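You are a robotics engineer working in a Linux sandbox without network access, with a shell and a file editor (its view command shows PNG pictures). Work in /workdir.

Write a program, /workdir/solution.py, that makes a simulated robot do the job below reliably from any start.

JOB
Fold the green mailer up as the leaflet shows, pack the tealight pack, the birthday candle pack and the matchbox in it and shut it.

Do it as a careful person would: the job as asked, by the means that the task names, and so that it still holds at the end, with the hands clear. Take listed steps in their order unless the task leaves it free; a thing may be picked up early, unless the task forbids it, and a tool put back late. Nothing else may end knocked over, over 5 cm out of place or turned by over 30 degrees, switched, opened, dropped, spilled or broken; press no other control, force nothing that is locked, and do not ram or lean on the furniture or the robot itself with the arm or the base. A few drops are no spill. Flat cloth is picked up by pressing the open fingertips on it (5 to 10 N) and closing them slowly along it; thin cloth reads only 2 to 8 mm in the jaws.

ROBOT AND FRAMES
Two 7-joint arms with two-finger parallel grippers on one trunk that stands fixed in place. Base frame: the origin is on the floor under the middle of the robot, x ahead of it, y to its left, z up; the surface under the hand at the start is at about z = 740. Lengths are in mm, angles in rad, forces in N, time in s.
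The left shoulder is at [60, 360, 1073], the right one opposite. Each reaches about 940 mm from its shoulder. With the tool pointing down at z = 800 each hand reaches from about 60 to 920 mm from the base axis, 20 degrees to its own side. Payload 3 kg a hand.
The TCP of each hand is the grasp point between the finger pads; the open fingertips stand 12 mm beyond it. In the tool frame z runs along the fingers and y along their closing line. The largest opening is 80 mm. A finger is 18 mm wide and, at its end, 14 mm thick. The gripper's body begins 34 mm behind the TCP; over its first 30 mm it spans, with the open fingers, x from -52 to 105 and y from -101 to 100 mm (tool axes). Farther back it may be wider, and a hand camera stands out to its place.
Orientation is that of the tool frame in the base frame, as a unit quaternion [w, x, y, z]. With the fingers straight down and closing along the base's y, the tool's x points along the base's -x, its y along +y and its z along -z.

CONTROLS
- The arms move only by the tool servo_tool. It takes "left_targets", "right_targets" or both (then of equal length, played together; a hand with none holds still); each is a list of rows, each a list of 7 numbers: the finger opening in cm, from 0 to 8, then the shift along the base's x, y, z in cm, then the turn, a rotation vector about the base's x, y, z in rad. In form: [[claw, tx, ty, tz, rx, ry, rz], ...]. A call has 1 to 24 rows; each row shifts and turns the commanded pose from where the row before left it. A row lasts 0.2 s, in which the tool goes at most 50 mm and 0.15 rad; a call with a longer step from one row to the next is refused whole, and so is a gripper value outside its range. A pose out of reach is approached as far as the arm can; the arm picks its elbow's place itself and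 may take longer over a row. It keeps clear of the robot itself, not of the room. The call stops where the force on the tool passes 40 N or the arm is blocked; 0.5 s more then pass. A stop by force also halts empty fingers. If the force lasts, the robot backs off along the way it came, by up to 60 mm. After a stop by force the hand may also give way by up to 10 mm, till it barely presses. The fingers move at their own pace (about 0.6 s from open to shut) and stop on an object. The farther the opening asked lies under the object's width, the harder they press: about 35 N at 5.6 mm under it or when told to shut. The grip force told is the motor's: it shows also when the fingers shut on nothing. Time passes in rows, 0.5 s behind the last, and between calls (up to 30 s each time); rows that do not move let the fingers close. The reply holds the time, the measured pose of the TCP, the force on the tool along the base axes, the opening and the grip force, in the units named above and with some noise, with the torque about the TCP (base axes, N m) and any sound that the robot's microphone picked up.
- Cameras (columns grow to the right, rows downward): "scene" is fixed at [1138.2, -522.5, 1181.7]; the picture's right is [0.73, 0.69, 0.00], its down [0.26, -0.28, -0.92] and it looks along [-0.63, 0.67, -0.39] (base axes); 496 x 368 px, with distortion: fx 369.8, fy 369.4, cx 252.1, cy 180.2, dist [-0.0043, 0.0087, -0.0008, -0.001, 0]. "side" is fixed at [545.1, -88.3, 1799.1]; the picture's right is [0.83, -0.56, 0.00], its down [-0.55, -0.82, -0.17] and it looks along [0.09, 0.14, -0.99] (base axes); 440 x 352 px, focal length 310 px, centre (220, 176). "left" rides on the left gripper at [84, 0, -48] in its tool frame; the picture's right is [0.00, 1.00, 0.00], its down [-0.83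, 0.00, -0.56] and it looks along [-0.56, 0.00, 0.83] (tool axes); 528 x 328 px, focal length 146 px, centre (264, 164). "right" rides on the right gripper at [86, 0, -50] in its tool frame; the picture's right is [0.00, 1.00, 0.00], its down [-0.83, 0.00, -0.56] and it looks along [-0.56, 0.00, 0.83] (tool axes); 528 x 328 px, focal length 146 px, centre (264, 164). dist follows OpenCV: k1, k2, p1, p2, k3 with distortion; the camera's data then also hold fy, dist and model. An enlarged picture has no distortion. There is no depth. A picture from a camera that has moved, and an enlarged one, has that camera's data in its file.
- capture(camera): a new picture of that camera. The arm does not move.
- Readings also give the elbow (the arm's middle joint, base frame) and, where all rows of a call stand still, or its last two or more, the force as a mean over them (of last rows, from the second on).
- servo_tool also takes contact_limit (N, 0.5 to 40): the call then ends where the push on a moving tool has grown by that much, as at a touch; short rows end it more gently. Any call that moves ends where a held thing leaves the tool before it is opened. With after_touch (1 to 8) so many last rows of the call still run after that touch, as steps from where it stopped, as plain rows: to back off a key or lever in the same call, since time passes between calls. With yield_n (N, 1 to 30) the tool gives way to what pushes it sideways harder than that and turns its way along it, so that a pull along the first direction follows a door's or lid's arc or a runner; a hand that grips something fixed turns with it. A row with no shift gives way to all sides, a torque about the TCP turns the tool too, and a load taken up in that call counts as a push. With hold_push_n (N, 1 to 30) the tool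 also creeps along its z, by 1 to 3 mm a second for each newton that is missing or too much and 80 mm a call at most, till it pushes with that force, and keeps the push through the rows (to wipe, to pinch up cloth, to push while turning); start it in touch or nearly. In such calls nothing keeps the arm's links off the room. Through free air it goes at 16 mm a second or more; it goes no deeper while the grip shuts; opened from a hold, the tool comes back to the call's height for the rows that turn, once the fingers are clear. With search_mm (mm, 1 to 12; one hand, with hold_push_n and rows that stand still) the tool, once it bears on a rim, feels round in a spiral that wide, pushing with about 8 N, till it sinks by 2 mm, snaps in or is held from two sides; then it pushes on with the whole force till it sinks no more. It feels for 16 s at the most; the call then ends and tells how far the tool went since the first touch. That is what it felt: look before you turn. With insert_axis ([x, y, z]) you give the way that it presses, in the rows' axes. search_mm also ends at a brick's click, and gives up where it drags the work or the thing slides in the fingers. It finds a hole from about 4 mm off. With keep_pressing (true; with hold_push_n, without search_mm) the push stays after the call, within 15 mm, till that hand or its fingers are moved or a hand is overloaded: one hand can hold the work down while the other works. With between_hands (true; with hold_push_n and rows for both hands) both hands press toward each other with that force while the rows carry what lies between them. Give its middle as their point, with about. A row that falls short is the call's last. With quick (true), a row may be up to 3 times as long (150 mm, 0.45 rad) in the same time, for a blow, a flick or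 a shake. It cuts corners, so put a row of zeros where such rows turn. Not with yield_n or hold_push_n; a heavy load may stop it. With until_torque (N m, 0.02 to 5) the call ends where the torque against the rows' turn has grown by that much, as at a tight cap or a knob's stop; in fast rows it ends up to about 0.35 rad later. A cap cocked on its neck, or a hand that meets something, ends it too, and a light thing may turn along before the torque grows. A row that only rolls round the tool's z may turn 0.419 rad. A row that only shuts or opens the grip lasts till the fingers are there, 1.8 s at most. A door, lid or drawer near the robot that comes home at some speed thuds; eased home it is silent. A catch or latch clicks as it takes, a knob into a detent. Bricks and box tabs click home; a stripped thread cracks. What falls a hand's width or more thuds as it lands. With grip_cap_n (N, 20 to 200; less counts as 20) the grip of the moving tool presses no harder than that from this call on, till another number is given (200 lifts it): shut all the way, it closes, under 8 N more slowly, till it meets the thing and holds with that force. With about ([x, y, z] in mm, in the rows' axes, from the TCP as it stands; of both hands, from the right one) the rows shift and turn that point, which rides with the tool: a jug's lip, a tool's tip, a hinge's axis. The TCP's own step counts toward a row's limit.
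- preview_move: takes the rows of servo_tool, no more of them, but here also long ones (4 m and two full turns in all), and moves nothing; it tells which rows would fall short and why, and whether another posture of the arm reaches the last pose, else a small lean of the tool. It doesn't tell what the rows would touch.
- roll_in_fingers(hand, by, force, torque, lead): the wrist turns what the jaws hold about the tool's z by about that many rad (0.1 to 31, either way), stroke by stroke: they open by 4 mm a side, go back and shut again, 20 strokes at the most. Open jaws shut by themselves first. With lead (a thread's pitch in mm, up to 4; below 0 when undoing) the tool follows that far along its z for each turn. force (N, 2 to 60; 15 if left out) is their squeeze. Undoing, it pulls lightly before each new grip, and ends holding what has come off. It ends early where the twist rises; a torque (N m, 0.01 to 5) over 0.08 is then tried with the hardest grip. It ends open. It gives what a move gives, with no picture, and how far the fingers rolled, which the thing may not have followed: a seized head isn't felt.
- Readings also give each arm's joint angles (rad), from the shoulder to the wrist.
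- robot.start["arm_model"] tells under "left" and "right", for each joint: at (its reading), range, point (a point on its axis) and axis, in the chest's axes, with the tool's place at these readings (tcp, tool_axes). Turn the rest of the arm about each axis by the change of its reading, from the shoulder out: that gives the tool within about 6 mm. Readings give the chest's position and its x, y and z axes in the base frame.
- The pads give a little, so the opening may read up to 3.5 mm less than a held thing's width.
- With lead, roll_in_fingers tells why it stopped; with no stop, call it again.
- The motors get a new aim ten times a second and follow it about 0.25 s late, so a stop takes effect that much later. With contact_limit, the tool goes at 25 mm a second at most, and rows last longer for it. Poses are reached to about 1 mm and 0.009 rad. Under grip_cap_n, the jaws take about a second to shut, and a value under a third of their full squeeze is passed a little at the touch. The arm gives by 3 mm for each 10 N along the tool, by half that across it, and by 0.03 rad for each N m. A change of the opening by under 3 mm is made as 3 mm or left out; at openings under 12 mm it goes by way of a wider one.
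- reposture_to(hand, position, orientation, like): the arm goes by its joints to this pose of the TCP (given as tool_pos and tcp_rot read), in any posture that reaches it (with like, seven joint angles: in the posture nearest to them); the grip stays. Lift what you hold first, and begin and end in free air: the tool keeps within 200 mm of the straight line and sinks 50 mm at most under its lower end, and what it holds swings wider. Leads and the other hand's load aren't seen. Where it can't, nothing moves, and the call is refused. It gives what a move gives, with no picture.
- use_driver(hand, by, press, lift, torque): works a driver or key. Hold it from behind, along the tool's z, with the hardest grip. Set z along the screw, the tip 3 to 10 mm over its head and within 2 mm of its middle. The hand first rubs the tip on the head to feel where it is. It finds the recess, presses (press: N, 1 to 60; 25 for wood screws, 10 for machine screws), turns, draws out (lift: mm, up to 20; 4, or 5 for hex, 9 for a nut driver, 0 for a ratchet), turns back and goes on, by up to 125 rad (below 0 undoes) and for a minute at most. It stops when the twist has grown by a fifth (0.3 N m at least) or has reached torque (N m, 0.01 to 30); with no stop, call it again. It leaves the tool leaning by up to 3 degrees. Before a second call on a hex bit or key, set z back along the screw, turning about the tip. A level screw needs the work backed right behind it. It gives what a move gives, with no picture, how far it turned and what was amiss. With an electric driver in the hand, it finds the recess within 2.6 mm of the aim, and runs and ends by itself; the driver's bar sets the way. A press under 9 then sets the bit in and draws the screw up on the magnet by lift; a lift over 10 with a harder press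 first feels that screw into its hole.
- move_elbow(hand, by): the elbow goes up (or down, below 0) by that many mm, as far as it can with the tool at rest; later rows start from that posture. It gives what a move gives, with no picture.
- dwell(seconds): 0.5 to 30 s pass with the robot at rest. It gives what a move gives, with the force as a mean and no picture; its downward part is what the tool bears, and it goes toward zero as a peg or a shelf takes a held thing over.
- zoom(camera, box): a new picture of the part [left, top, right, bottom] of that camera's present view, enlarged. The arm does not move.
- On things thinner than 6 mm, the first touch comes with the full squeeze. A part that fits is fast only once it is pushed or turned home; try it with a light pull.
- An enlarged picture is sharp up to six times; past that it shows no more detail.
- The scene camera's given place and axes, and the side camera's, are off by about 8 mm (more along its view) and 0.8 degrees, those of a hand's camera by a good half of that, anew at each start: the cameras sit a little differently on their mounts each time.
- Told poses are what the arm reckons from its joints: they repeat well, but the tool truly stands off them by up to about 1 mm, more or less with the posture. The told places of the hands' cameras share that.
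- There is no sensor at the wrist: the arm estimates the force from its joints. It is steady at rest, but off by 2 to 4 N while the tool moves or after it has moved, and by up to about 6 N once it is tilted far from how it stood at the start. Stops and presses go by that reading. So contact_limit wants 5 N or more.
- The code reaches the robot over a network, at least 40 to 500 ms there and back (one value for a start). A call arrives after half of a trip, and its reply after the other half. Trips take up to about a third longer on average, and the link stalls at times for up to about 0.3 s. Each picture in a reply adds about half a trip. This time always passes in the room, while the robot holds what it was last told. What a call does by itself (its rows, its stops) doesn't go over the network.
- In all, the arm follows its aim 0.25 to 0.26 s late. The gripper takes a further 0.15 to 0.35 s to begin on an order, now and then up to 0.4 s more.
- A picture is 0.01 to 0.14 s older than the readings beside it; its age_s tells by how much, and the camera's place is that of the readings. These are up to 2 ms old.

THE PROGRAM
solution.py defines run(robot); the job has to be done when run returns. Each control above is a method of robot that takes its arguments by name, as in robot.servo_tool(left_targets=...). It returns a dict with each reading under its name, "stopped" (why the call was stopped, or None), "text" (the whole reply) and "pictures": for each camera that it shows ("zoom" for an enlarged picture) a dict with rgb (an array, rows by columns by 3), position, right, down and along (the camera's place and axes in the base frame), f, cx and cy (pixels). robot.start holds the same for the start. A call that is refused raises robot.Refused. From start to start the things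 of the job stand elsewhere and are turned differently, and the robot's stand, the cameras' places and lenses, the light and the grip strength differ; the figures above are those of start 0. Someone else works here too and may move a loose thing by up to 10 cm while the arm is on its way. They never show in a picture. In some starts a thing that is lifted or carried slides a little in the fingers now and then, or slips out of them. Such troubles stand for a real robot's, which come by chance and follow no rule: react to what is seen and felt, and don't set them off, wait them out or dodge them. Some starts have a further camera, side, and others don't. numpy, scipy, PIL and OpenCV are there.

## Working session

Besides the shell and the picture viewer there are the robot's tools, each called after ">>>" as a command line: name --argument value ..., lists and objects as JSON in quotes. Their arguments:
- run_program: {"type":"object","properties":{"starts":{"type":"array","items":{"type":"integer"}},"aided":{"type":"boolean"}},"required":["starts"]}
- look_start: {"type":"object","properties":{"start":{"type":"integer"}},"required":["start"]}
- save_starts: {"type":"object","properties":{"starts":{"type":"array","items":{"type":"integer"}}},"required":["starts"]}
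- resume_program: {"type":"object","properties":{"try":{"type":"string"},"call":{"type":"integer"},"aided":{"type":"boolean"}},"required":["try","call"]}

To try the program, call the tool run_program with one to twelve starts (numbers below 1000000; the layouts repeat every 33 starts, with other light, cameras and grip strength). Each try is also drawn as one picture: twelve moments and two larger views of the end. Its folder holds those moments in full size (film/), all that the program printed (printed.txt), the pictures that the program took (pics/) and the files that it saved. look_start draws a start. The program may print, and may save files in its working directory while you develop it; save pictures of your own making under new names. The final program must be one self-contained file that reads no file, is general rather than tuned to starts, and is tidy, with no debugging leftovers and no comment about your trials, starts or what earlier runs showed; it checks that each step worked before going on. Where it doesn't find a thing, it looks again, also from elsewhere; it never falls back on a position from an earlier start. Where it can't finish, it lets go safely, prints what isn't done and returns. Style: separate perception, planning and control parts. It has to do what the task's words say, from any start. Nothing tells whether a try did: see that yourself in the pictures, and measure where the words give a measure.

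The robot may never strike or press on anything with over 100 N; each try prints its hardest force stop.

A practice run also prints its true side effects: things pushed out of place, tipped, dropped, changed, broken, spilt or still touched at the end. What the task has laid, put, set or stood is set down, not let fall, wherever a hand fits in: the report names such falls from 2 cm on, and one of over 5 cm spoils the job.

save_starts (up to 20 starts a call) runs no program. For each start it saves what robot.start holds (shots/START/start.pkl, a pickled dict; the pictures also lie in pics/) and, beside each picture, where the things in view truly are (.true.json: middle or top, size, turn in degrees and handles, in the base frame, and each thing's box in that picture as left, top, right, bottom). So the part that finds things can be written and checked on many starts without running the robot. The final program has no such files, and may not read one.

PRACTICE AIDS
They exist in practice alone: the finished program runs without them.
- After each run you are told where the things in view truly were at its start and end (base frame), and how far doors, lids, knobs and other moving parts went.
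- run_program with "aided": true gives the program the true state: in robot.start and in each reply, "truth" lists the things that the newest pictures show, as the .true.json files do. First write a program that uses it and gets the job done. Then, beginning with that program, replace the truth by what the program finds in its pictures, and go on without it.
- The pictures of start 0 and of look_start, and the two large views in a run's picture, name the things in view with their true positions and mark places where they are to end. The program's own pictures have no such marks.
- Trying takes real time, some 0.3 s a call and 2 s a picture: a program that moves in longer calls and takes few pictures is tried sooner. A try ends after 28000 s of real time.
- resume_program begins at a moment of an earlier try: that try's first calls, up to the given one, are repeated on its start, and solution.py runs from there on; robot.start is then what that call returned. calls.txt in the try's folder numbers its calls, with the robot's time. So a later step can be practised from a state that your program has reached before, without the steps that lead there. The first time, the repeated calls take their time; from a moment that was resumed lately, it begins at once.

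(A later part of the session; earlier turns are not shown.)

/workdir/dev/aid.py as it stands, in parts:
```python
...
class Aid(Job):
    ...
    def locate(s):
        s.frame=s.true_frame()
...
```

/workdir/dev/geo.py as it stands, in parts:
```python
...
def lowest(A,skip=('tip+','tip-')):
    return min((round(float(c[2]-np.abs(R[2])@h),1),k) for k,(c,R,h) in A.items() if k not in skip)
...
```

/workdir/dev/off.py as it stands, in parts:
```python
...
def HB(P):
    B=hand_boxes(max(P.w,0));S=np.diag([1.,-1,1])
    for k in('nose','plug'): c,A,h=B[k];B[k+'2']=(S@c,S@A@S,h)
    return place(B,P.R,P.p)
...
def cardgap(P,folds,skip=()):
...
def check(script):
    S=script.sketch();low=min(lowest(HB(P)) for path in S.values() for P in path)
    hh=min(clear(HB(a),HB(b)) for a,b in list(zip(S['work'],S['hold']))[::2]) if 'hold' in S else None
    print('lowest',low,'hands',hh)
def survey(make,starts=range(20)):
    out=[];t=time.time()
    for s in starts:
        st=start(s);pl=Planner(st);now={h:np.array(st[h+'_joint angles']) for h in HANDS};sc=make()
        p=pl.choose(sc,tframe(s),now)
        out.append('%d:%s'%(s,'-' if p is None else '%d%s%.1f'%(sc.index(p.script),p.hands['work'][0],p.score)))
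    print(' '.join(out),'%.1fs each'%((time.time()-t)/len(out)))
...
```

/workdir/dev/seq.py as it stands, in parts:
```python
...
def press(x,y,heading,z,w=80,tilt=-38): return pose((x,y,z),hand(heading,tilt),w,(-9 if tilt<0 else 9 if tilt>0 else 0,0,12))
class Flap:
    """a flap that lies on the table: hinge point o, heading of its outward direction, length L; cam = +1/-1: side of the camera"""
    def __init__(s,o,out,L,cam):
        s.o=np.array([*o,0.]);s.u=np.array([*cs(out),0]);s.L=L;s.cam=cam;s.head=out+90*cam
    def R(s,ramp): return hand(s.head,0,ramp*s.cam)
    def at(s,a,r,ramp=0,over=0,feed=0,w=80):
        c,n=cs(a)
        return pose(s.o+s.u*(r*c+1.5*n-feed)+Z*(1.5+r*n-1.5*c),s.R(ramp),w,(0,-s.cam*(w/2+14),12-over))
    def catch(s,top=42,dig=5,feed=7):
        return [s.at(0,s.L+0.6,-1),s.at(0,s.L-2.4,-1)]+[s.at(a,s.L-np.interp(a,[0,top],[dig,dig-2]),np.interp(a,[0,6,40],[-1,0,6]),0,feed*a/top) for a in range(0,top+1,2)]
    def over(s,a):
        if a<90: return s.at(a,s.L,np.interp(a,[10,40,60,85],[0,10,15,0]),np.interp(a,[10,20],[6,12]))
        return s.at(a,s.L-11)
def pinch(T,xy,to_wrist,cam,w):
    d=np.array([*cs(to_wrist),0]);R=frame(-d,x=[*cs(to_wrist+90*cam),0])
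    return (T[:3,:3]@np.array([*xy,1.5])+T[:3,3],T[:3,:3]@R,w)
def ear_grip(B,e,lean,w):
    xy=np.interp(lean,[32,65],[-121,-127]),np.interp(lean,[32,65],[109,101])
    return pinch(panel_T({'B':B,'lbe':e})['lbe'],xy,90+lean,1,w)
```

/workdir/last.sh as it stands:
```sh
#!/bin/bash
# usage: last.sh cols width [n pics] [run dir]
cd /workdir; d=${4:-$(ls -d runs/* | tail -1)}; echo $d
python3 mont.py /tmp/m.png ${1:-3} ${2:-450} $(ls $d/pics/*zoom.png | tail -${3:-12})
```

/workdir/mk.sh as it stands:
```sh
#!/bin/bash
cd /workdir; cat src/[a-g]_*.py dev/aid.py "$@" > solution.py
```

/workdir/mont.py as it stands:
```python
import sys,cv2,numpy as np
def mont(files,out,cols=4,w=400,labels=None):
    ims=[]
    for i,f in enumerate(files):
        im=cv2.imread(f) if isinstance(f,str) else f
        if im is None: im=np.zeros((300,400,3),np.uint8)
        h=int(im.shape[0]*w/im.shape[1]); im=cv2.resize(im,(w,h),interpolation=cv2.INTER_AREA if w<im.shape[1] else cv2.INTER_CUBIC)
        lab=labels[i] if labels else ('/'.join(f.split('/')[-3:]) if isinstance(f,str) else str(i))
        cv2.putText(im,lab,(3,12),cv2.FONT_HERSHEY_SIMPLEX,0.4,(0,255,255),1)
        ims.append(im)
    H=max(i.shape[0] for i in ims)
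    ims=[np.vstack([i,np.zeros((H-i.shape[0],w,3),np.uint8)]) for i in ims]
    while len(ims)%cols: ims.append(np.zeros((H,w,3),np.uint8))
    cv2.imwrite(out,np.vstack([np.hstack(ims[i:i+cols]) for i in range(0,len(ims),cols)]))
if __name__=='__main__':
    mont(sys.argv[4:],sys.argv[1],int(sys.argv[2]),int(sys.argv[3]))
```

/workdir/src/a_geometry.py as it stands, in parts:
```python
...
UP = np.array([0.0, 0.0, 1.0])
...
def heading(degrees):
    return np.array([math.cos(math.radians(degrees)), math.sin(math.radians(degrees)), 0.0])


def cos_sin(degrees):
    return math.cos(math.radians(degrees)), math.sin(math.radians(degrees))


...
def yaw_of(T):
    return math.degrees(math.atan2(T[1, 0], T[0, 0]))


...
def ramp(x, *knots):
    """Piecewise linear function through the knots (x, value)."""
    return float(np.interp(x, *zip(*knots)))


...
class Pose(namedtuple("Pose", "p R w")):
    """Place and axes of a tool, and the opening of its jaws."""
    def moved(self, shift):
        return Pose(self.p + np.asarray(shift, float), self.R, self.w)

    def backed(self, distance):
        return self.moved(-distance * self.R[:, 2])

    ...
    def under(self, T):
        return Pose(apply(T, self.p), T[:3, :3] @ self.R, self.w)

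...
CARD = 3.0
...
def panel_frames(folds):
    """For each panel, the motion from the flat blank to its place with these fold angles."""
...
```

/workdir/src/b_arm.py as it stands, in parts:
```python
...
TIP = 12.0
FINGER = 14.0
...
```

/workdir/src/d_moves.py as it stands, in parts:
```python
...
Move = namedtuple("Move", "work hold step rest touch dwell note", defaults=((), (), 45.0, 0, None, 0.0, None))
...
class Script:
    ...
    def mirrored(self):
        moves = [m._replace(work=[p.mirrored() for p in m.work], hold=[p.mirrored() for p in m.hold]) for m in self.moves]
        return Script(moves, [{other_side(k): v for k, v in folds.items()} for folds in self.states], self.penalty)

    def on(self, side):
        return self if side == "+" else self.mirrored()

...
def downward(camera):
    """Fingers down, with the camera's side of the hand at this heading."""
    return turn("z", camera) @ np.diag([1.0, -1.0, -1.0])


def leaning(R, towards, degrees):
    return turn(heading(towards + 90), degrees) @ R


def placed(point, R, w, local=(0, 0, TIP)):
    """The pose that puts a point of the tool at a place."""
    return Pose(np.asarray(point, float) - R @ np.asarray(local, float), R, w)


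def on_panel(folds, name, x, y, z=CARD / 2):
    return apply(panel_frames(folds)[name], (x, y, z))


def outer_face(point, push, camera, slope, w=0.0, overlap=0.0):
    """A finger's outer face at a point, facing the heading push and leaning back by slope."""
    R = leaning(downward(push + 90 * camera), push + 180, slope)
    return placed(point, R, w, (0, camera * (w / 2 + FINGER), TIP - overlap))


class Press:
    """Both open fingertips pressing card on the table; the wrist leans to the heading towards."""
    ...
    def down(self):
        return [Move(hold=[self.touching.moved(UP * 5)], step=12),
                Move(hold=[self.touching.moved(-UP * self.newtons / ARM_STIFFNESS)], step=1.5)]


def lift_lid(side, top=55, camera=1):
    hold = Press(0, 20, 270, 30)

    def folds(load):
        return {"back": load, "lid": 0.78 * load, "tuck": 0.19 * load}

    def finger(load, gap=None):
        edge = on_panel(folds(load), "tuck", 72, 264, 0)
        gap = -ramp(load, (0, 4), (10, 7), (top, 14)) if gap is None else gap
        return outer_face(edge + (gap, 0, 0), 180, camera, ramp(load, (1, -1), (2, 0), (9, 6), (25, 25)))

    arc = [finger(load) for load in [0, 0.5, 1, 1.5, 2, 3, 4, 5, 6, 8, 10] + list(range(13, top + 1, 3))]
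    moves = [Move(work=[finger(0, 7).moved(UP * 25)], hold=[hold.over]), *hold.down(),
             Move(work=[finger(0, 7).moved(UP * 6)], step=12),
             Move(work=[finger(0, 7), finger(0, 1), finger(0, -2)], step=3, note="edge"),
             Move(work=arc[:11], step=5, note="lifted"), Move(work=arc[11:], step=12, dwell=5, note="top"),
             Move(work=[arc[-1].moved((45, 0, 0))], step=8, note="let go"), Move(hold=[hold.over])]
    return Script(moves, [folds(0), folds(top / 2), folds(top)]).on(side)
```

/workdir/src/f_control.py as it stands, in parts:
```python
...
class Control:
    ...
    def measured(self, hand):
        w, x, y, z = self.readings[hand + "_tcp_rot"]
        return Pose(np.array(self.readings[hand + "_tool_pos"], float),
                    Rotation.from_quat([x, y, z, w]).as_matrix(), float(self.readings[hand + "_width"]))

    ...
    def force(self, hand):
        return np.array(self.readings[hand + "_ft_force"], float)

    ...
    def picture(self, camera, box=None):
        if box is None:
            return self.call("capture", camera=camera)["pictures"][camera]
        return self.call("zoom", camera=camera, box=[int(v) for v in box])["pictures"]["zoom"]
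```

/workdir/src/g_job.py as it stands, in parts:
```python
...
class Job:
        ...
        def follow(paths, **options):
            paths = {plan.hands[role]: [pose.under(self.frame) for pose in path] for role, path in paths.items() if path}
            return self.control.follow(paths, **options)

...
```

>>> run_program --starts '[0]' --aided true

```text
start 0: the program ran to its end; ended at 42 s after 25 calls; force stops 0; side effects: none; picture: runs/026_start0/film.png
truly, at the start (base frame, mm): green mailer middle [518.0, 186.0, 741.0], turned -23.0 degrees; tealight pack middle [647.0, -114.0, 749.0], turned 82.0 degrees; green mailer inside top [519.0, 190.0, 743.0], turned -23.0 degrees; birthday candle pack middle [774.0, -51.0, 748.0], turned -132.0 degrees; matchbox middle [760.0, 27.0, 748.0], turned -127.0 degrees; green mailer back wall middle [553.0, 270.0, 741.0], turned to -0.0 degrees (shut 90.0, open 0.0); green mailer left back ear middle [450.0, 312.0, 741.0], turned to 0.0 degrees (shut 90.0, open 0.0); green mailer lid middle [588.0, 353.0, 741.0], turned to -0.0 degrees (shut 90.0, open 0.0); green mailer right back ear middle [655.0, 226.0, 741.0], turned to 0.0 degrees (shut 90.0, open 0.0); green mailer left outer wall middle [406.0, 233.0, 741.0], turned to -0.0 degrees (shut 90.0, open 0.0); green mailer left lid wing middle [495.0, 393.0, 741.0], turned to 0.0 degrees (shut 90.0, open 0.0); green mailer right outer wall middle [629.0, 139.0, 741.0], turned to -0.0 degrees (shut 90.0, open 0.0); green mailer right lid wing middle [681.0, 315.0, 741.0], turned to 0.0 degrees (shut 90.0, open 0.0); green mailer left wall top middle [373.0, 246.0, 741.0], turned to 0.0 degrees (shut 90.0, open 0.0); green mailer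 front wall middle [483.0, 102.0, 741.0], turned to 0.0 degrees (shut 90.0, open 0.0); green mailer right wall top middle [663.0, 125.0, 741.0], turned to 0.0 degrees (shut 90.0, open 0.0)
truly, at the end (base frame, mm): green mailer middle [518.0, 186.0, 742.0], turned -23.0 degrees; tealight pack middle [647.0, -114.0, 749.0], turned 82.0 degrees; green mailer inside top [520.0, 190.0, 743.0], turned -23.0 degrees; birthday candle pack middle [774.0, -51.0, 748.0], turned -132.0 degrees; matchbox middle [760.0, 27.0, 748.0], turned -127.0 degrees; green mailer back wall middle [555.0, 270.0, 741.0], turned to -0.0 degrees (shut 90.0, open 0.0); green mailer front wall middle [482.0, 102.0, 742.0], turned to 0.0 degrees (shut 90.0, open 0.0); green mailer left outer wall middle [407.0, 234.0, 742.0], turned to 0.0 degrees (shut 90.0, open 0.0); green mailer right outer wall middle [629.0, 138.0, 742.0], turned to 0.0 degrees (shut 90.0, open 0.0); green mailer left back ear middle [452.0, 313.0, 742.0], turned to 0.0 degrees (shut 90.0, open 0.0); green mailer right back ear middle [656.0, 225.0, 742.0], turned to 0.0 degrees (shut 90.0, open 0.0); green mailer left front ear middle [380.0, 148.0, 742.0], turned to 0.0 degrees (shut 90.0, open 0.0); green mailer right front ear middle [584.0, 59.0, 742.0], turned to 0.0 degrees (shut 90.0, open 0.0); green mailer left wall top middle [374.0, 249.0, 742.0], turned to -0.0 degrees (shut 90.0, open 0.0); green mailer right wall top middle [662.0, 124.0, 742.0], turned to -0.0 degrees (shut 90.0, open 0.0); green mailer lid middle [590.0, 353.0, 742.0], turned to 0.0 degrees (shut 90.0, open 0.0)
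truly, parts that move: green mailer back wall turns from 90 (shut) to 0 (open) degrees: -0 at the start, -0 to -0 on the way, -0 at the end; green mailer left back ear turns from 90 (shut) to 0 (open) degrees: 0 at the start, 0 to 0 on the way, 0 at the end; green mailer lid turns from 90 (shut) to 0 (open) degrees: -0 at the start, -0 to -0 on the way, 0 at the end; green mailer right back ear turns from 90 (shut) to 0 (open) degrees: 0 at the start, 0 to 0 on the way, 0 at the end; green mailer left outer wall turns from 90 (shut) to 0 (open) degrees: -0 at the start, -0 to -0 on the way, 0 at the end; green mailer left lid wing turns from 90 (shut) to 0 (open) degrees: 0 at the start, 0 to 0 on the way, 0 at the end; green mailer right outer wall turns from 90 (shut) to 0 (open) degrees: -0 at the start, -0 to -0 on the way, 0 at the end; green mailer right lid wing turns from 90 (shut) to 0 (open) degrees: 0 at the start, 0 to 0 on the way, 0 at the end
plan (0, {'work': 'left', 'hold': 'right'}, 0.42) 0.2s
#14 edge |  | box [0.1 0.3 1. ] -0 0 | l[-2.4  1.   1. ] r[ 0.6 -4.4 11.8] w 0.0 80.0
#16 lifted |  | box [0.1 0.3 1. ] -0 0 | l[ 0.3 -0.3 -1.3] r[ 1.5 -2.4 10.7] w 0.0 80.0
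#20 top |  | box [0.1 0.3 1. ] -0 0 | l[ 0.4  0.6 -1.4] r[ 1.3 -2.7 11.1] w 0.0 80.0
#22 let go |  | box [0.1 0.3 1. ] -0 0 | l[ 2.6 -0.5 -1.2] r[ 1.2 -2.2 10.8] w 0.0 80.0
#25 end |  | box [0.1 0.3 2. ] -0 0 | l[ 0.4 -0.7 -1.6] r[ 1.3 -1.  -1.7] w 0.0 80.0
```

```bash
cd /workdir; ./last.sh 2 600 5; cat runs/026_start0/calls.txt | head -30 | tr '\n' ';'
```

```text
runs/026_start0
1 0.1 s capture;2 0.3 s capture;3 2.5 s reposture_to;4 5.5 s reposture_to;5 8.5 s reposture_to;6 10.1 s reposture_to;7 11.8 s servo_tool;8 13.6 s servo_tool;9 14.6 s servo_tool;10 16.7 s servo_tool;11 17.7 s servo_tool;12 19.3 s servo_tool;13 19.4 s capture;14 19.6 s zoom;15 24.1 s servo_tool;16 24.2 s zoom;17 29.6 s servo_tool;18 31.4 s servo_tool;19 37.1 s dwell;20 37.2 s zoom;21 39.0 s servo_tool;22 39.1 s zoom;23 40.0 s servo_tool;24 42.0 s servo_tool;25 42.1 s zoom;
```

View /tmp/m.png

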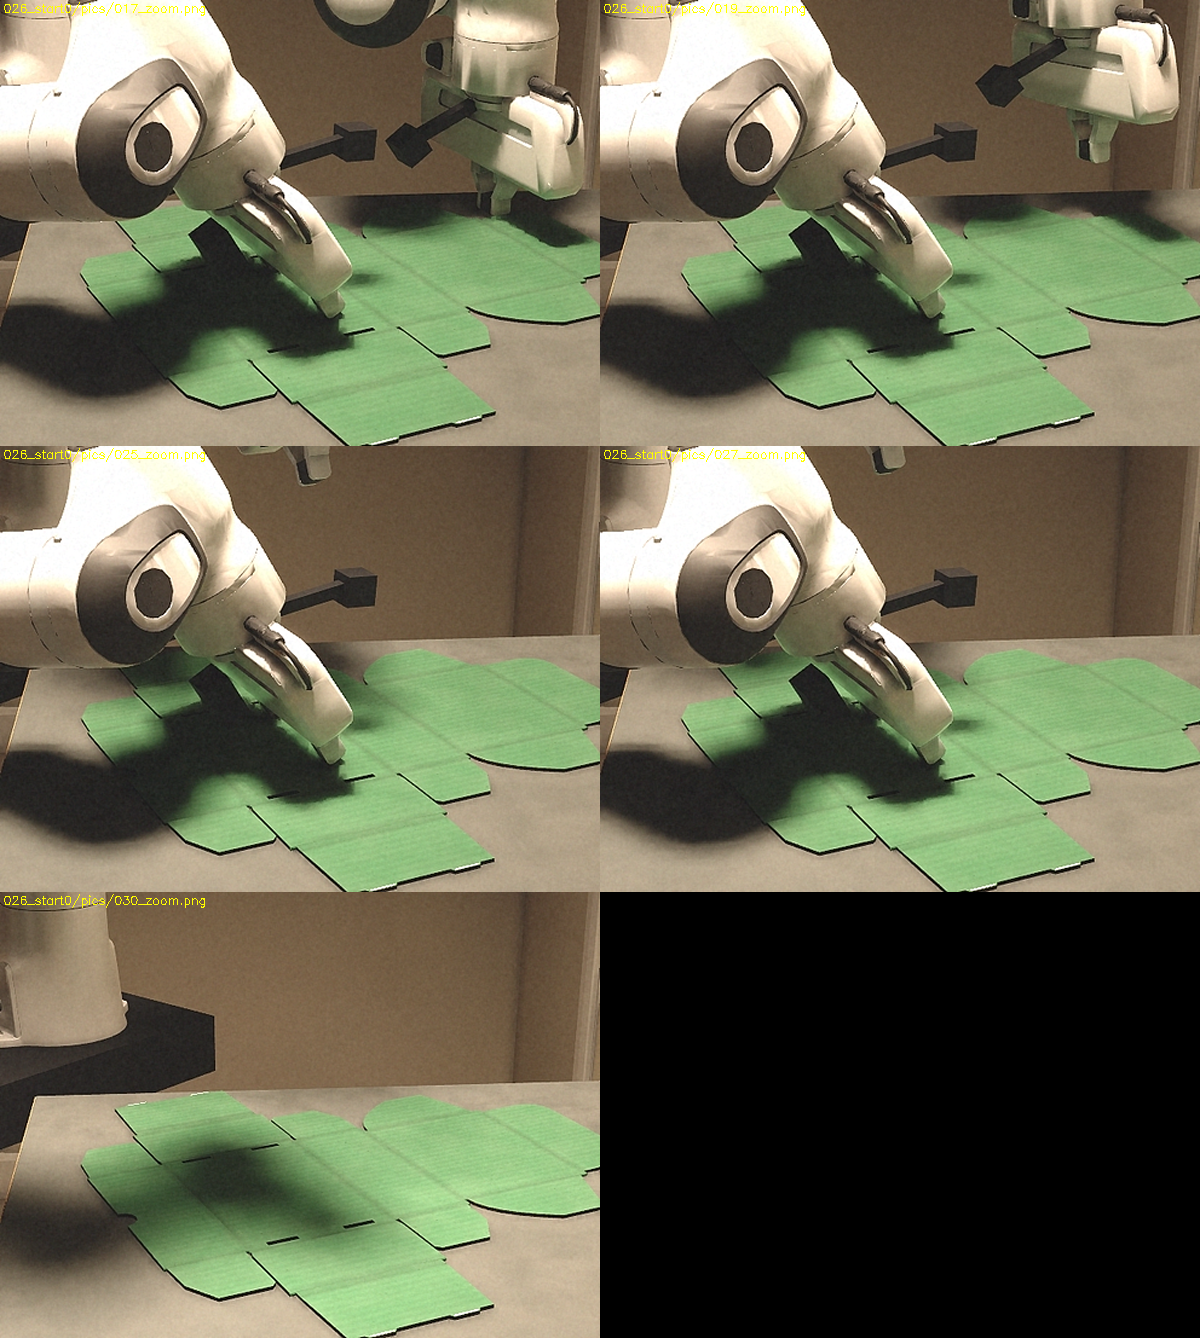

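```bash
cd /workdir; cat > dev/x2.py <<'E'
def main(j):
    c=j.control;j.locate()
    def go(P,**k): c.follow({'left':[p.mirrored().under(j.frame) for p in P]},**k)
    def f(gap,z,slope,w): return outer_face((72+gap,264,z),180,1,slope,w)
    for (z0,slope,feed,w,st) in ((0,-1,1,0,2),(0,-1,.4,0,2),(-1,0,1,0,2),(0,-4,1,0,2),(0,1.5,1,0,2),(0,-1,1,80,2),(0,-1,.4,80,2)):
        go([f(12,20,slope,w)],rest=2);j.locate()
        go([f(8,5,slope,w)],step=8);go([f(8,z0,slope,w),f(3,z0,slope,w)],step=2.5)
        go([f(-1,z0,slope,w),f(-1-6*feed,6,slope,w),f(-1-6*feed-2,16,slope,w)],step=st)
        j.locate();print((z0,slope,feed,w,st),'tuck z',j.T['tuck flap']['centre'][2],{k:v for k,v in j.tfolds.items() if v},'yaw %.1f'%yaw_of(j.frame),c.force('left'),c.force('right'))
E
./mk.sh dev/x2.py
```

```text
(no output)
```

>>> resume_program --try "runs/026_start0" --call 10 --aided true

```text
start 0: the program ran to its end; ended at 70 s after 58 calls; force stops 0; side effects: parcel is still touched; picture: runs/027_start0/film.png
truly, at the start (base frame, mm): green mailer middle [518.0, 186.0, 741.0], turned -23.0 degrees; tealight pack middle [647.0, -114.0, 749.0], turned 82.0 degrees; green mailer inside top [519.0, 190.0, 743.0], turned -23.0 degrees; birthday candle pack middle [774.0, -51.0, 748.0], turned -132.0 degrees; matchbox middle [760.0, 27.0, 748.0], turned -127.0 degrees; green mailer back wall middle [553.0, 270.0, 741.0], turned to -0.0 degrees (shut 90.0, open 0.0); green mailer left back ear middle [450.0, 312.0, 741.0], turned to 0.0 degrees (shut 90.0, open 0.0); green mailer lid middle [588.0, 353.0, 741.0], turned to -0.0 degrees (shut 90.0, open 0.0); green mailer right back ear middle [655.0, 226.0, 741.0], turned to 0.0 degrees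 (shut 90.0, open 0.0); green mailer left outer wall middle [406.0, 233.0, 741.0], turned to -0.0 degrees (shut 90.0, open 0.0); green mailer left lid wing middle [495.0, 393.0, 741.0], turned to 0.0 degrees (shut 90.0, open 0.0); green mailer right outer wall middle [629.0, 139.0, 741.0], turned to -0.0 degrees (shut 90.0, open 0.0); green mailer right lid wing middle [681.0, 315.0, 741.0], turned to 0.0 degrees (shut 90.0, open 0.0); green mailer left wall top middle [373.0, 246.0, 741.0], turned to 0.0 degrees (shut 90.0, open 0.0); green mailer front wall middle [483.0, 102.0, 741.0], turned to 0.0 degrees (shut 90.0, open 0.0); green mailer right wall top middle [663.0, 125.0, 741.0], turned to 0.0 degrees (shut 90.0, open 0.0)
truly, at the end (base frame, mm): green mailer middle [518.0, 185.0, 741.0], turned -31.0 degrees; tealight pack middle [647.0, -114.0, 749.0], turned 82.0 degrees; green mailer inside top [520.0, 188.0, 743.0], turned -31.0 degrees; birthday candle pack middle [774.0, -51.0, 748.0], turned -132.0 degrees; matchbox middle [760.0, 27.0, 748.0], turned -127.0 degrees; green mailer back wall middle [565.0, 263.0, 742.0], turned to 0.0 degrees (shut 90.0, open 0.0); green mailer left lid wing middle [526.0, 393.0, 742.0], turned to 0.0 degrees (shut 90.0, open 0.0); green mailer front wall middle [470.0, 107.0, 742.0], turned to 0.0 degrees (shut 90.0, open 0.0); green mailer left outer wall middle [414.0, 248.0, 742.0], turned to 0.0 degrees (shut 90.0, open 0.0); green mailer right outer wall middle [621.0, 122.0, 742.0], turned to 0.0 degrees (shut 90.0, open 0.0); green mailer left back ear middle [469.0, 320.0, 742.0], turned to 0.0 degrees (shut 90.0, open 0.0); green mailer tuck flap middle [656.0, 414.0, 742.0], turned to 0.0 degrees (shut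 90.0, open 0.0); green mailer right back ear middle [659.0, 204.0, 742.0], turned to 0.0 degrees (shut 90.0, open 0.0); green mailer lid middle [612.0, 340.0, 742.0], turned to -0.0 degrees (shut 90.0, open 0.0); green mailer left wall top middle [383.0, 266.0, 742.0], turned to -0.0 degrees (shut 90.0, open 0.0); green mailer left front ear middle [376.0, 166.0, 742.0], turned to 0.0 degrees (shut 90.0, open 0.0)
truly, parts that move: green mailer back wall turns from 90 (shut) to 0 (open) degrees: -0 at the start, -0 to 2.8 on the way, 0 at the end; green mailer left back ear turns from 90 (shut) to 0 (open) degrees: 0 at the start, 0 to 0 on the way, 0 at the end; green mailer lid turns from 90 (shut) to 0 (open) degrees: -0 at the start, -0 to 2.1 on the way, -0 at the end; green mailer right back ear turns from 90 (shut) to 0 (open) degrees: 0 at the start, 0 to 0 on the way, 0 at the end; green mailer left outer wall turns from 90 (shut) to 0 (open) degrees: -0 at the start, -0 to -0 on the way, 0 at the end; green mailer left lid wing turns from 90 (shut) to 0 (open) degrees: 0 at the start, 0 to 0 on the way, 0 at the end; green mailer right outer wall turns from 90 (shut) to 0 (open) degrees: -0 at the start, -0 to -0 on the way, 0 at the end; green mailer right lid wing turns from 90 (shut) to 0 (open) degrees: 0 at the start, 0 to 0 on the way, 0 at the end
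(0, -1, 1, 0, 2) tuck z 742.0 {'lid': 0.1} yaw -24.2 [-0.1 -0.2 -1.4] [-0.6 -3.  11.1]
(0, -1, 0.4, 0, 2) tuck z 742.0 {'lid': 0.1} yaw -24.3 [-0.2  0.3 -1.8] [-0.2 -2.  10.7]
(-1, 0, 1, 0, 2) tuck z 742.0 {'lid': 0.2} yaw -25.6 [ 0.7 -1.  -1.3] [-0.1 -1.5 10.1]
(0, -4, 1, 0, 2) tuck z 742.0 {'lid': 0.1} yaw -26.9 [-0.3  0.  -2.2] [-0.6 -2.6 10.2]
(0, 1.5, 1, 0, 2) tuck z 742.0 {'lid': 0.1} yaw -27.9 [-0.3  0.1 -2.1] [-0.8 -2.4 10.1]
(0, -1, 1, 80, 2) tuck z 757.0 {'back': 2.7, 'lid': 2.1} yaw -30.0 [-0.4  1.  -2.2] [ 0.8 -2.   9.9]
(0, -1, 0.4, 80, 2) tuck z 742.0 {} yaw -31.3 [ 0.4  0.1 -2.2] [ 0.3 -1.6  9.9]
```

```bash
cd /workdir; cat > dev/x2.py <<'E'
def pad_face(point, push, camera, slope, w):
    R = leaning(downward(push + 90 * camera), push + 180, slope)
    return placed(point, R, w, (0, -camera * w / 2, TIP))
def main(j):
    c=j.control;j.locate()
    def go(P,**k): c.follow({'left':[p.mirrored().under(j.frame) for p in P]},**k)
    def f(gap,z,slope,w): return pad_face((72+gap,264,z),180,1,slope,w)
    for (z0,slope,feed,w,st) in ((.5,3,1,70,2),(.5,3,.4,70,2),(0,3.5,.4,70,2),(.5,3,.4,80,2),(1,4.5,.4,70,2),(.5,3,0.1,70,2)):
        go([f(12,20,slope,w)],rest=2);j.locate()
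        go([f(8,5,slope,w)],step=8);go([f(8,z0,slope,w),f(3,z0,slope,w)],step=2.5,rest=2)
        F0=c.force('left');z=c.measured('left').p[2]-c.aim['left'].p[2]
        go([f(-1,z0,slope,w),f(-1-6*feed,6,slope+2,w),f(-1-6*feed-2,16,slope+5,w)],step=st)
        j.locate();print((z0,slope,feed,w,st),'tuck z',j.T['tuck flap']['centre'][2],{k:v for k,v in j.tfolds.items() if v},'yaw %.1f'%yaw_of(j.frame),F0,'%.1f'%z,c.force('left'),c.readings['left_width'])
    go([f(12,40,0,80)],rest=2)
    c.picture('left',[20,100,200,220]);c.picture('left',[330,100,510,220])
E
./mk.sh dev/x2.py
```

```text
(no output)
```

>>> resume_program --try "runs/026_start0" --call 10 --aided true

```text
start 0: the program ran to its end; ended at 66 s after 53 calls; force stops 0; side effects: parcel is still touched; picture: runs/028_start0/film.png
truly, at the start (base frame, mm): green mailer middle [518.0, 186.0, 741.0], turned -23.0 degrees; tealight pack middle [647.0, -114.0, 749.0], turned 82.0 degrees; green mailer inside top [519.0, 190.0, 743.0], turned -23.0 degrees; birthday candle pack middle [774.0, -51.0, 748.0], turned -132.0 degrees; matchbox middle [760.0, 27.0, 748.0], turned -127.0 degrees; green mailer back wall middle [553.0, 270.0, 741.0], turned to -0.0 degrees (shut 90.0, open 0.0); green mailer left back ear middle [450.0, 312.0, 741.0], turned to 0.0 degrees (shut 90.0, open 0.0); green mailer lid middle [588.0, 353.0, 741.0], turned to -0.0 degrees (shut 90.0, open 0.0); green mailer right back ear middle [655.0, 226.0, 741.0], turned to 0.0 degrees (shut 90.0, open 0.0); green mailer left outer wall middle [406.0, 233.0, 741.0], turned to -0.0 degrees (shut 90.0, open 0.0); green mailer left lid wing middle [495.0, 393.0, 741.0], turned to 0.0 degrees (shut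 90.0, open 0.0); green mailer right outer wall middle [629.0, 139.0, 741.0], turned to -0.0 degrees (shut 90.0, open 0.0); green mailer right lid wing middle [681.0, 315.0, 741.0], turned to 0.0 degrees (shut 90.0, open 0.0); green mailer left wall top middle [373.0, 246.0, 741.0], turned to 0.0 degrees (shut 90.0, open 0.0); green mailer front wall middle [483.0, 102.0, 741.0], turned to 0.0 degrees (shut 90.0, open 0.0); green mailer right wall top middle [663.0, 125.0, 741.0], turned to 0.0 degrees (shut 90.0, open 0.0)
truly, at the end (base frame, mm): green mailer middle [518.0, 187.0, 741.0], turned -25.0 degrees; tealight pack middle [647.0, -114.0, 749.0], turned 82.0 degrees; green mailer inside top [520.0, 190.0, 743.0], turned -25.0 degrees; birthday candle pack middle [774.0, -51.0, 748.0], turned -132.0 degrees; matchbox middle [760.0, 27.0, 748.0], turned -127.0 degrees; green mailer tuck flap middle [630.0, 430.0, 742.0], turned to 0.0 degrees (shut 90.0, open 0.0); green mailer back wall middle [556.0, 270.0, 741.0], turned to -0.0 degrees (shut 90.0, open 0.0); green mailer lid middle [594.0, 351.0, 742.0], turned to 0.0 degrees (shut 90.0, open 0.0); green mailer left lid wing middle [502.0, 394.0, 742.0], turned to 0.0 degrees (shut 90.0, open 0.0); green mailer front wall middle [480.0, 104.0, 742.0], turned to 0.0 degrees (shut 90.0, open 0.0); green mailer right outer wall middle [628.0, 136.0, 742.0], turned to 0.0 degrees (shut 90.0, open 0.0); green mailer left outer wall middle [408.0, 237.0, 742.0], turned to 0.0 degrees (shut 90.0, open 0.0); green mailer right back ear middle [657.0, 222.0, 742.0], turned to 0.0 degrees (shut 90.0, open 0.0); green mailer left back ear middle [455.0, 315.0, 742.0], turned to 0.0 degrees (shut 90.0, open 0.0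); green mailer right front ear middle [582.0, 58.0, 742.0], turned to 0.0 degrees (shut 90.0, open 0.0); green mailer left front ear middle [379.0, 151.0, 742.0], turned to 0.0 degrees (shut 90.0, open 0.0)
truly, parts that move: green mailer back wall turns from 90 (shut) to 0 (open) degrees: -0 at the start, -0 to -0 on the way, -0 at the end; green mailer left back ear turns from 90 (shut) to 0 (open) degrees: 0 at the start, 0 to 0 on the way, 0 at the end; green mailer lid turns from 90 (shut) to 0 (open) degrees: -0 at the start, -0 to 0.1 on the way, 0 at the end; green mailer right back ear turns from 90 (shut) to 0 (open) degrees: 0 at the start, 0 to 0 on the way, 0 at the end; green mailer left outer wall turns from 90 (shut) to 0 (open) degrees: -0 at the start, -0 to -0 on the way, 0 at the end; green mailer left lid wing turns from 90 (shut) to 0 (open) degrees: 0 at the start, 0 to 0 on the way, 0 at the end; green mailer right outer wall turns from 90 (shut) to 0 (open) degrees: -0 at the start, -0 to -0 on the way, 0 at the end; green mailer right lid wing turns from 90 (shut) to 0 (open) degrees: 0 at the start, 0 to 0 on the way, 0 at the end
(0.5, 3, 1, 70, 2) tuck z 741.0 {} yaw -23.7 [-1.1 -0.5 -0.9] 0.5 [ 0.5  0.2 -1.5] 70.2
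(0.5, 3, 0.4, 70, 2) tuck z 742.0 {} yaw -24.0 [-0.6  1.4 -0.5] 0.7 [-0.2 -0.4 -1.4] 70.2
(0, 3.5, 0.4, 70, 2) tuck z 742.0 {'lid': 0.1} yaw -24.1 [-1.2  2.   1.1] 0.9 [ 0.8  0.3 -1.1] 70.2
(0.5, 3, 0.4, 80, 2) tuck z 742.0 {'lid': 0.1} yaw -24.4 [-0.5 -0.3 -0.7] 0.8 [ 0.3 -1.2 -1.4] 80.0
(1, 4.5, 0.4, 70, 2) tuck z 742.0 {} yaw -24.6 [-0.7  1.3 -0.1] 1.1 [ 0.2 -0.3 -2.9] 69.9
(0.5, 3, 0.1, 70, 2) tuck z 742.0 {} yaw -24.7 [-0.8 -0.3 -1.2] 1.1 [ 0.4  0.4 -2.5] 69.9
```

```bash
cd /workdir; python3 - <<'E'
s=open('src/d_moves.py').read()
s=s[:s.index('def lift_lid')]
s+='''class Flap:
    """A finger's outer face working a flap that lies on the table and points to the heading out."""

    def __init__(self, x, y, out, length, camera):
        self.hinge, self.out, self.length, self.camera = np.array([x, y, 0.0]), out, length, camera

    def finger(self, angle, radius, slope, feed=0.0, overlap=0.0):
        c, s = cos_sin(angle)
        point = self.hinge + heading(self.out) * (radius * c + CARD / 2 * s - feed) + UP * (CARD / 2 * (1 - c) + radius * s)
        return outer_face(point, self.out + 180, self.camera, slope, 80.0, overlap)

    def at(self, angle, slid=5.0):
        """The finger pushing the flap, once that is off the table."""
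        if angle >= 90:
            return self.finger(angle, self.length - 11, 0, slid)
        return self.finger(angle, self.length, ramp(angle, (10, 0), (42, 6), (60, 10), (90, 0)), slid,
                           ramp(angle, (10, 6), (20, 11)))

    def lift(self, top, slid=5.0):
        """The finger bears on the cut edge and takes it up by friction, then pushes on to the angle top."""
        apart = self.finger(0, self.length + 7, -1)
        arc = [self.finger(a, self.length - ramp(a, (0, 4), (42, 3)), ramp(a, (0, -1), (6, 0), (42, 6)),
                           ramp(a, (0, 0), (6, 3), (42, 7))) for a in range(0, 43, 2)]
        onward = [self.finger(a, self.length, ramp(a, (42, 6), (60, 10), (90, 0)), ramp(a, (42, 9), (75, slid)),
                              ramp(a, (42, 2), (85, 11))) if a < 90 else self.at(a, slid)
                  for a in range(50, top + 1, 10)]
        return [Move(work=[apart.moved(UP * 6)], step=12),
                Move(work=[apart, self.finger(0, self.length + 1, -1), self.finger(0, self.length - 2, -1)] + arc, step=3.5,
                     note="caught"),
                Move(work=onward, step=10)]

    def over(self):
        return self.finger(0, self.length + 7, -1).moved(UP * 25)


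def pinching(folds, name, x, y, elevation, camera, w):
    """Jaws round a side panel at a point of the flat blank; the wrist lies outward, turned towards the lid."""
    to_wrist, side = heading(elevation), heading(elevation + 90 * camera)
    R = np.c_[side, np.cross(-to_wrist, side), -to_wrist]
    return Pose(np.array([x, y, CARD / 2]), R, w).under(panel_frames(folds)[name])


def stand_ear(side):
    """Lifts a back ear off the table, to serve as a handle for the back wall."""
    scripts = []
    for hold in (Press(-45, 84, 180, 25), Press(-40, 45, 270, 25), Press(-45, 40, 225, 25)):
        for camera in (1, -1):
            ear = Flap(85, 84, 0, 54, camera)
            moves = [Move(work=[ear.over()], hold=[hold.over]), *hold.down(), *ear.lift(120)]
            moves[-1] = moves[-1]._replace(dwell=2.0, note="pushed")
            moves += [Move(work=[ear.at(90), ear.at(50), ear.at(50).moved((12, 0, 10))], step=12, note="let go"),
                      Move(hold=[hold.over])]
            scripts.append(Script(moves, [{"back_ear+": 90}]).on(side))
    return scripts


def raise_back(side):
    """Stands the back wall up by its ear, then flattens the ear again."""
    def grip(back, ear, w=0.0):
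        return pinching({"back": back, "back_ear+": ear}, "back_ear+", 121, 101, 28, 1, w)

    def flatten(ear):
        folds = {"back": 55, "back_ear+": ear}
        R = pinching({"back": 55, "back_ear+": max(ear, 15)}, "back_ear+", 0, 0, 20, 1, 80).R
        return placed(on_panel(folds, "back_ear+", 128, 98, CARD), R, 80, (0, 40 + FINGER, TIP))

    scripts = []
    for hold in (Press(-25, -35, 270, 30), Press(-60, -50, 225, 30)):
        arc = [grip(back, ramp(back, (0, 85), (40, 75), (96, 45))) for back in range(0, 97, 8)]
        moves = [Move(work=[grip(0, 80, 60).backed(45)], hold=[hold.over]), *hold.down(),
                 Move(work=[grip(0, 80, 60)], step=12), Move(work=[grip(0, 85)], rest=5, note="gripped"),
                 Move(work=arc, step=10, dwell=6.0, note="raised"),
                 Move(work=[grip(80, 50), grip(66, 50), grip(55, 50)], step=10),
                 Move(work=[grip(55, 50, 50)], rest=4), Move(work=[grip(55, 50, 50).backed(45)], step=15, note="let go"),
                 Move(hold=[hold.over])]
        scripts.append(Script(moves, [{}, {"back": 50}, {"back": 96}]).on(side))
    return scripts


'''
open('src/d_moves.py','w').write(s)
E
cat > /tmp/a.py <<'E'
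exec(open('/workdir/dev/off.py').read())
for sc in stand_ear('+'): check(sc)
for sc in raise_back('+'): check(sc)
sc=raise_back('+')[0]
for b,P in zip(range(0,97,8),sc.moves[5].work):
    f={'back':b,'back_ear+':ramp(b,(0,85),(40,75),(96,45))}
    if b%24==0: print(b,lowest(HB(P)),cardgap(P,f,('tip+','tip-')),cardgap(sc.moves[2].hold[0],f,('tip+','tip-'))[:2])
print(sc.moves[5].work[-1].R)
for side in '-+':
    survey(lambda:stand_ear(side));survey(lambda:raise_back(side))
E
python3 /tmp/a.py
```

```text
lowest (13.4, 'fin+') hands (-11.5, 'palm', 'cam')
lowest (13.4, 'fin+') hands (-11.5, 'palm', 'cam')
lowest (13.4, 'fin+') hands (17.2, 'palm2', 'palm3')
lowest (13.4, 'fin+') hands (17.2, 'palm2', 'palm3')
lowest (13.4, 'fin+') hands (-3.8, 'palm2', 'cam')
lowest (13.4, 'fin+') hands (-3.8, 'palm2', 'cam')
lowest (2.2, 'nose') hands (-10.9, 'palm2', 'palm3')
lowest (2.2, 'nose') hands (22.9, 'palm2', 'cam')
0 (26.2, 'cam') [(4.5, 'back_ear+', 'fin+'), (23.4, 'wing+', 'cam'), (25.3, 'lid', 'cam')] [(9.7, 'base', 'fin-'), (9.7, 'outer-', 'fin-')]
24 (52.3, 'fin+') [(4.5, 'back_ear+', 'fin-'), (21.4, 'wing+', 'cam'), (26.2, 'lid', 'cam')] [(9.7, 'base', 'fin-'), (9.7, 'outer-', 'fin-')]
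48 (52.4, 'fin+') [(4.5, 'back_ear+', 'fin-'), (18.4, 'wing+', 'cam'), (27.3, 'lid', 'cam')] [(9.7, 'base', 'fin-'), (9.7, 'outer-', 'fin-')]
72 (34.7, 'blk') [(4.5, 'back_ear+', 'fin+'), (13.0, 'wing+', 'cam'), (28.9, 'lid', 'cam')] [(9.7, 'base', 'fin-'), (9.7, 'outer-', 'fin-')]
96 (2.2, 'nose') [(3.4, 'outer+', 'blk'), (4.5, 'back_ear+', 'fin-'), (4.6, 'top+', 'blk')] [(9.7, 'base', 'fin-'), (9.7, 'outer-', 'fin-')]
[[-0.3  0.7 -0.6]
 [ 0.2  0.7  0.7]
 [ 0.9  0.1 -0.4]]
0:- 1:0l0.5 2:2r1.0 3:2l0.8 4:0l1.0 5:0l1.0 6:0l1.0 7:- 8:0l1.0 9:4l0.4 10:0r1.0 11:0r0.6 12:0l0.5 13:2l0.9 14:0l1.0 15:0l1.0 16:0l1.0 17:2l1.0 18:4l0.4 19:0l1.0 0.8s each
0:- 1:- 2:- 3:- 4:- 5:1l0.7 6:- 7:1l0.7 8:- 9:- 10:- 11:1l0.5 12:- 13:- 14:- 15:- 16:- 17:- 18:- 19:- 0.3s each
0:5l1.0 1:0r0.6 2:5l0.2 3:- 4:2r1.0 5:0r1.0 6:0r1.0 7:- 8:0r1.0 9:5l0.2 10:1l1.0 11:1l1.0 12:4r0.8 13:- 14:2r1.0 15:1r0.9 16:0r1.0 17:- 18:5l0.2 19:0r1.0 0.9s each
0:- 1:- 2:- 3:- 4:- 5:- 6:- 7:- 8:- 9:- 10:0l0.0 11:- 12:- 13:- 14:- 15:- 16:- 17:- 18:- 19:- 0.3s each
```

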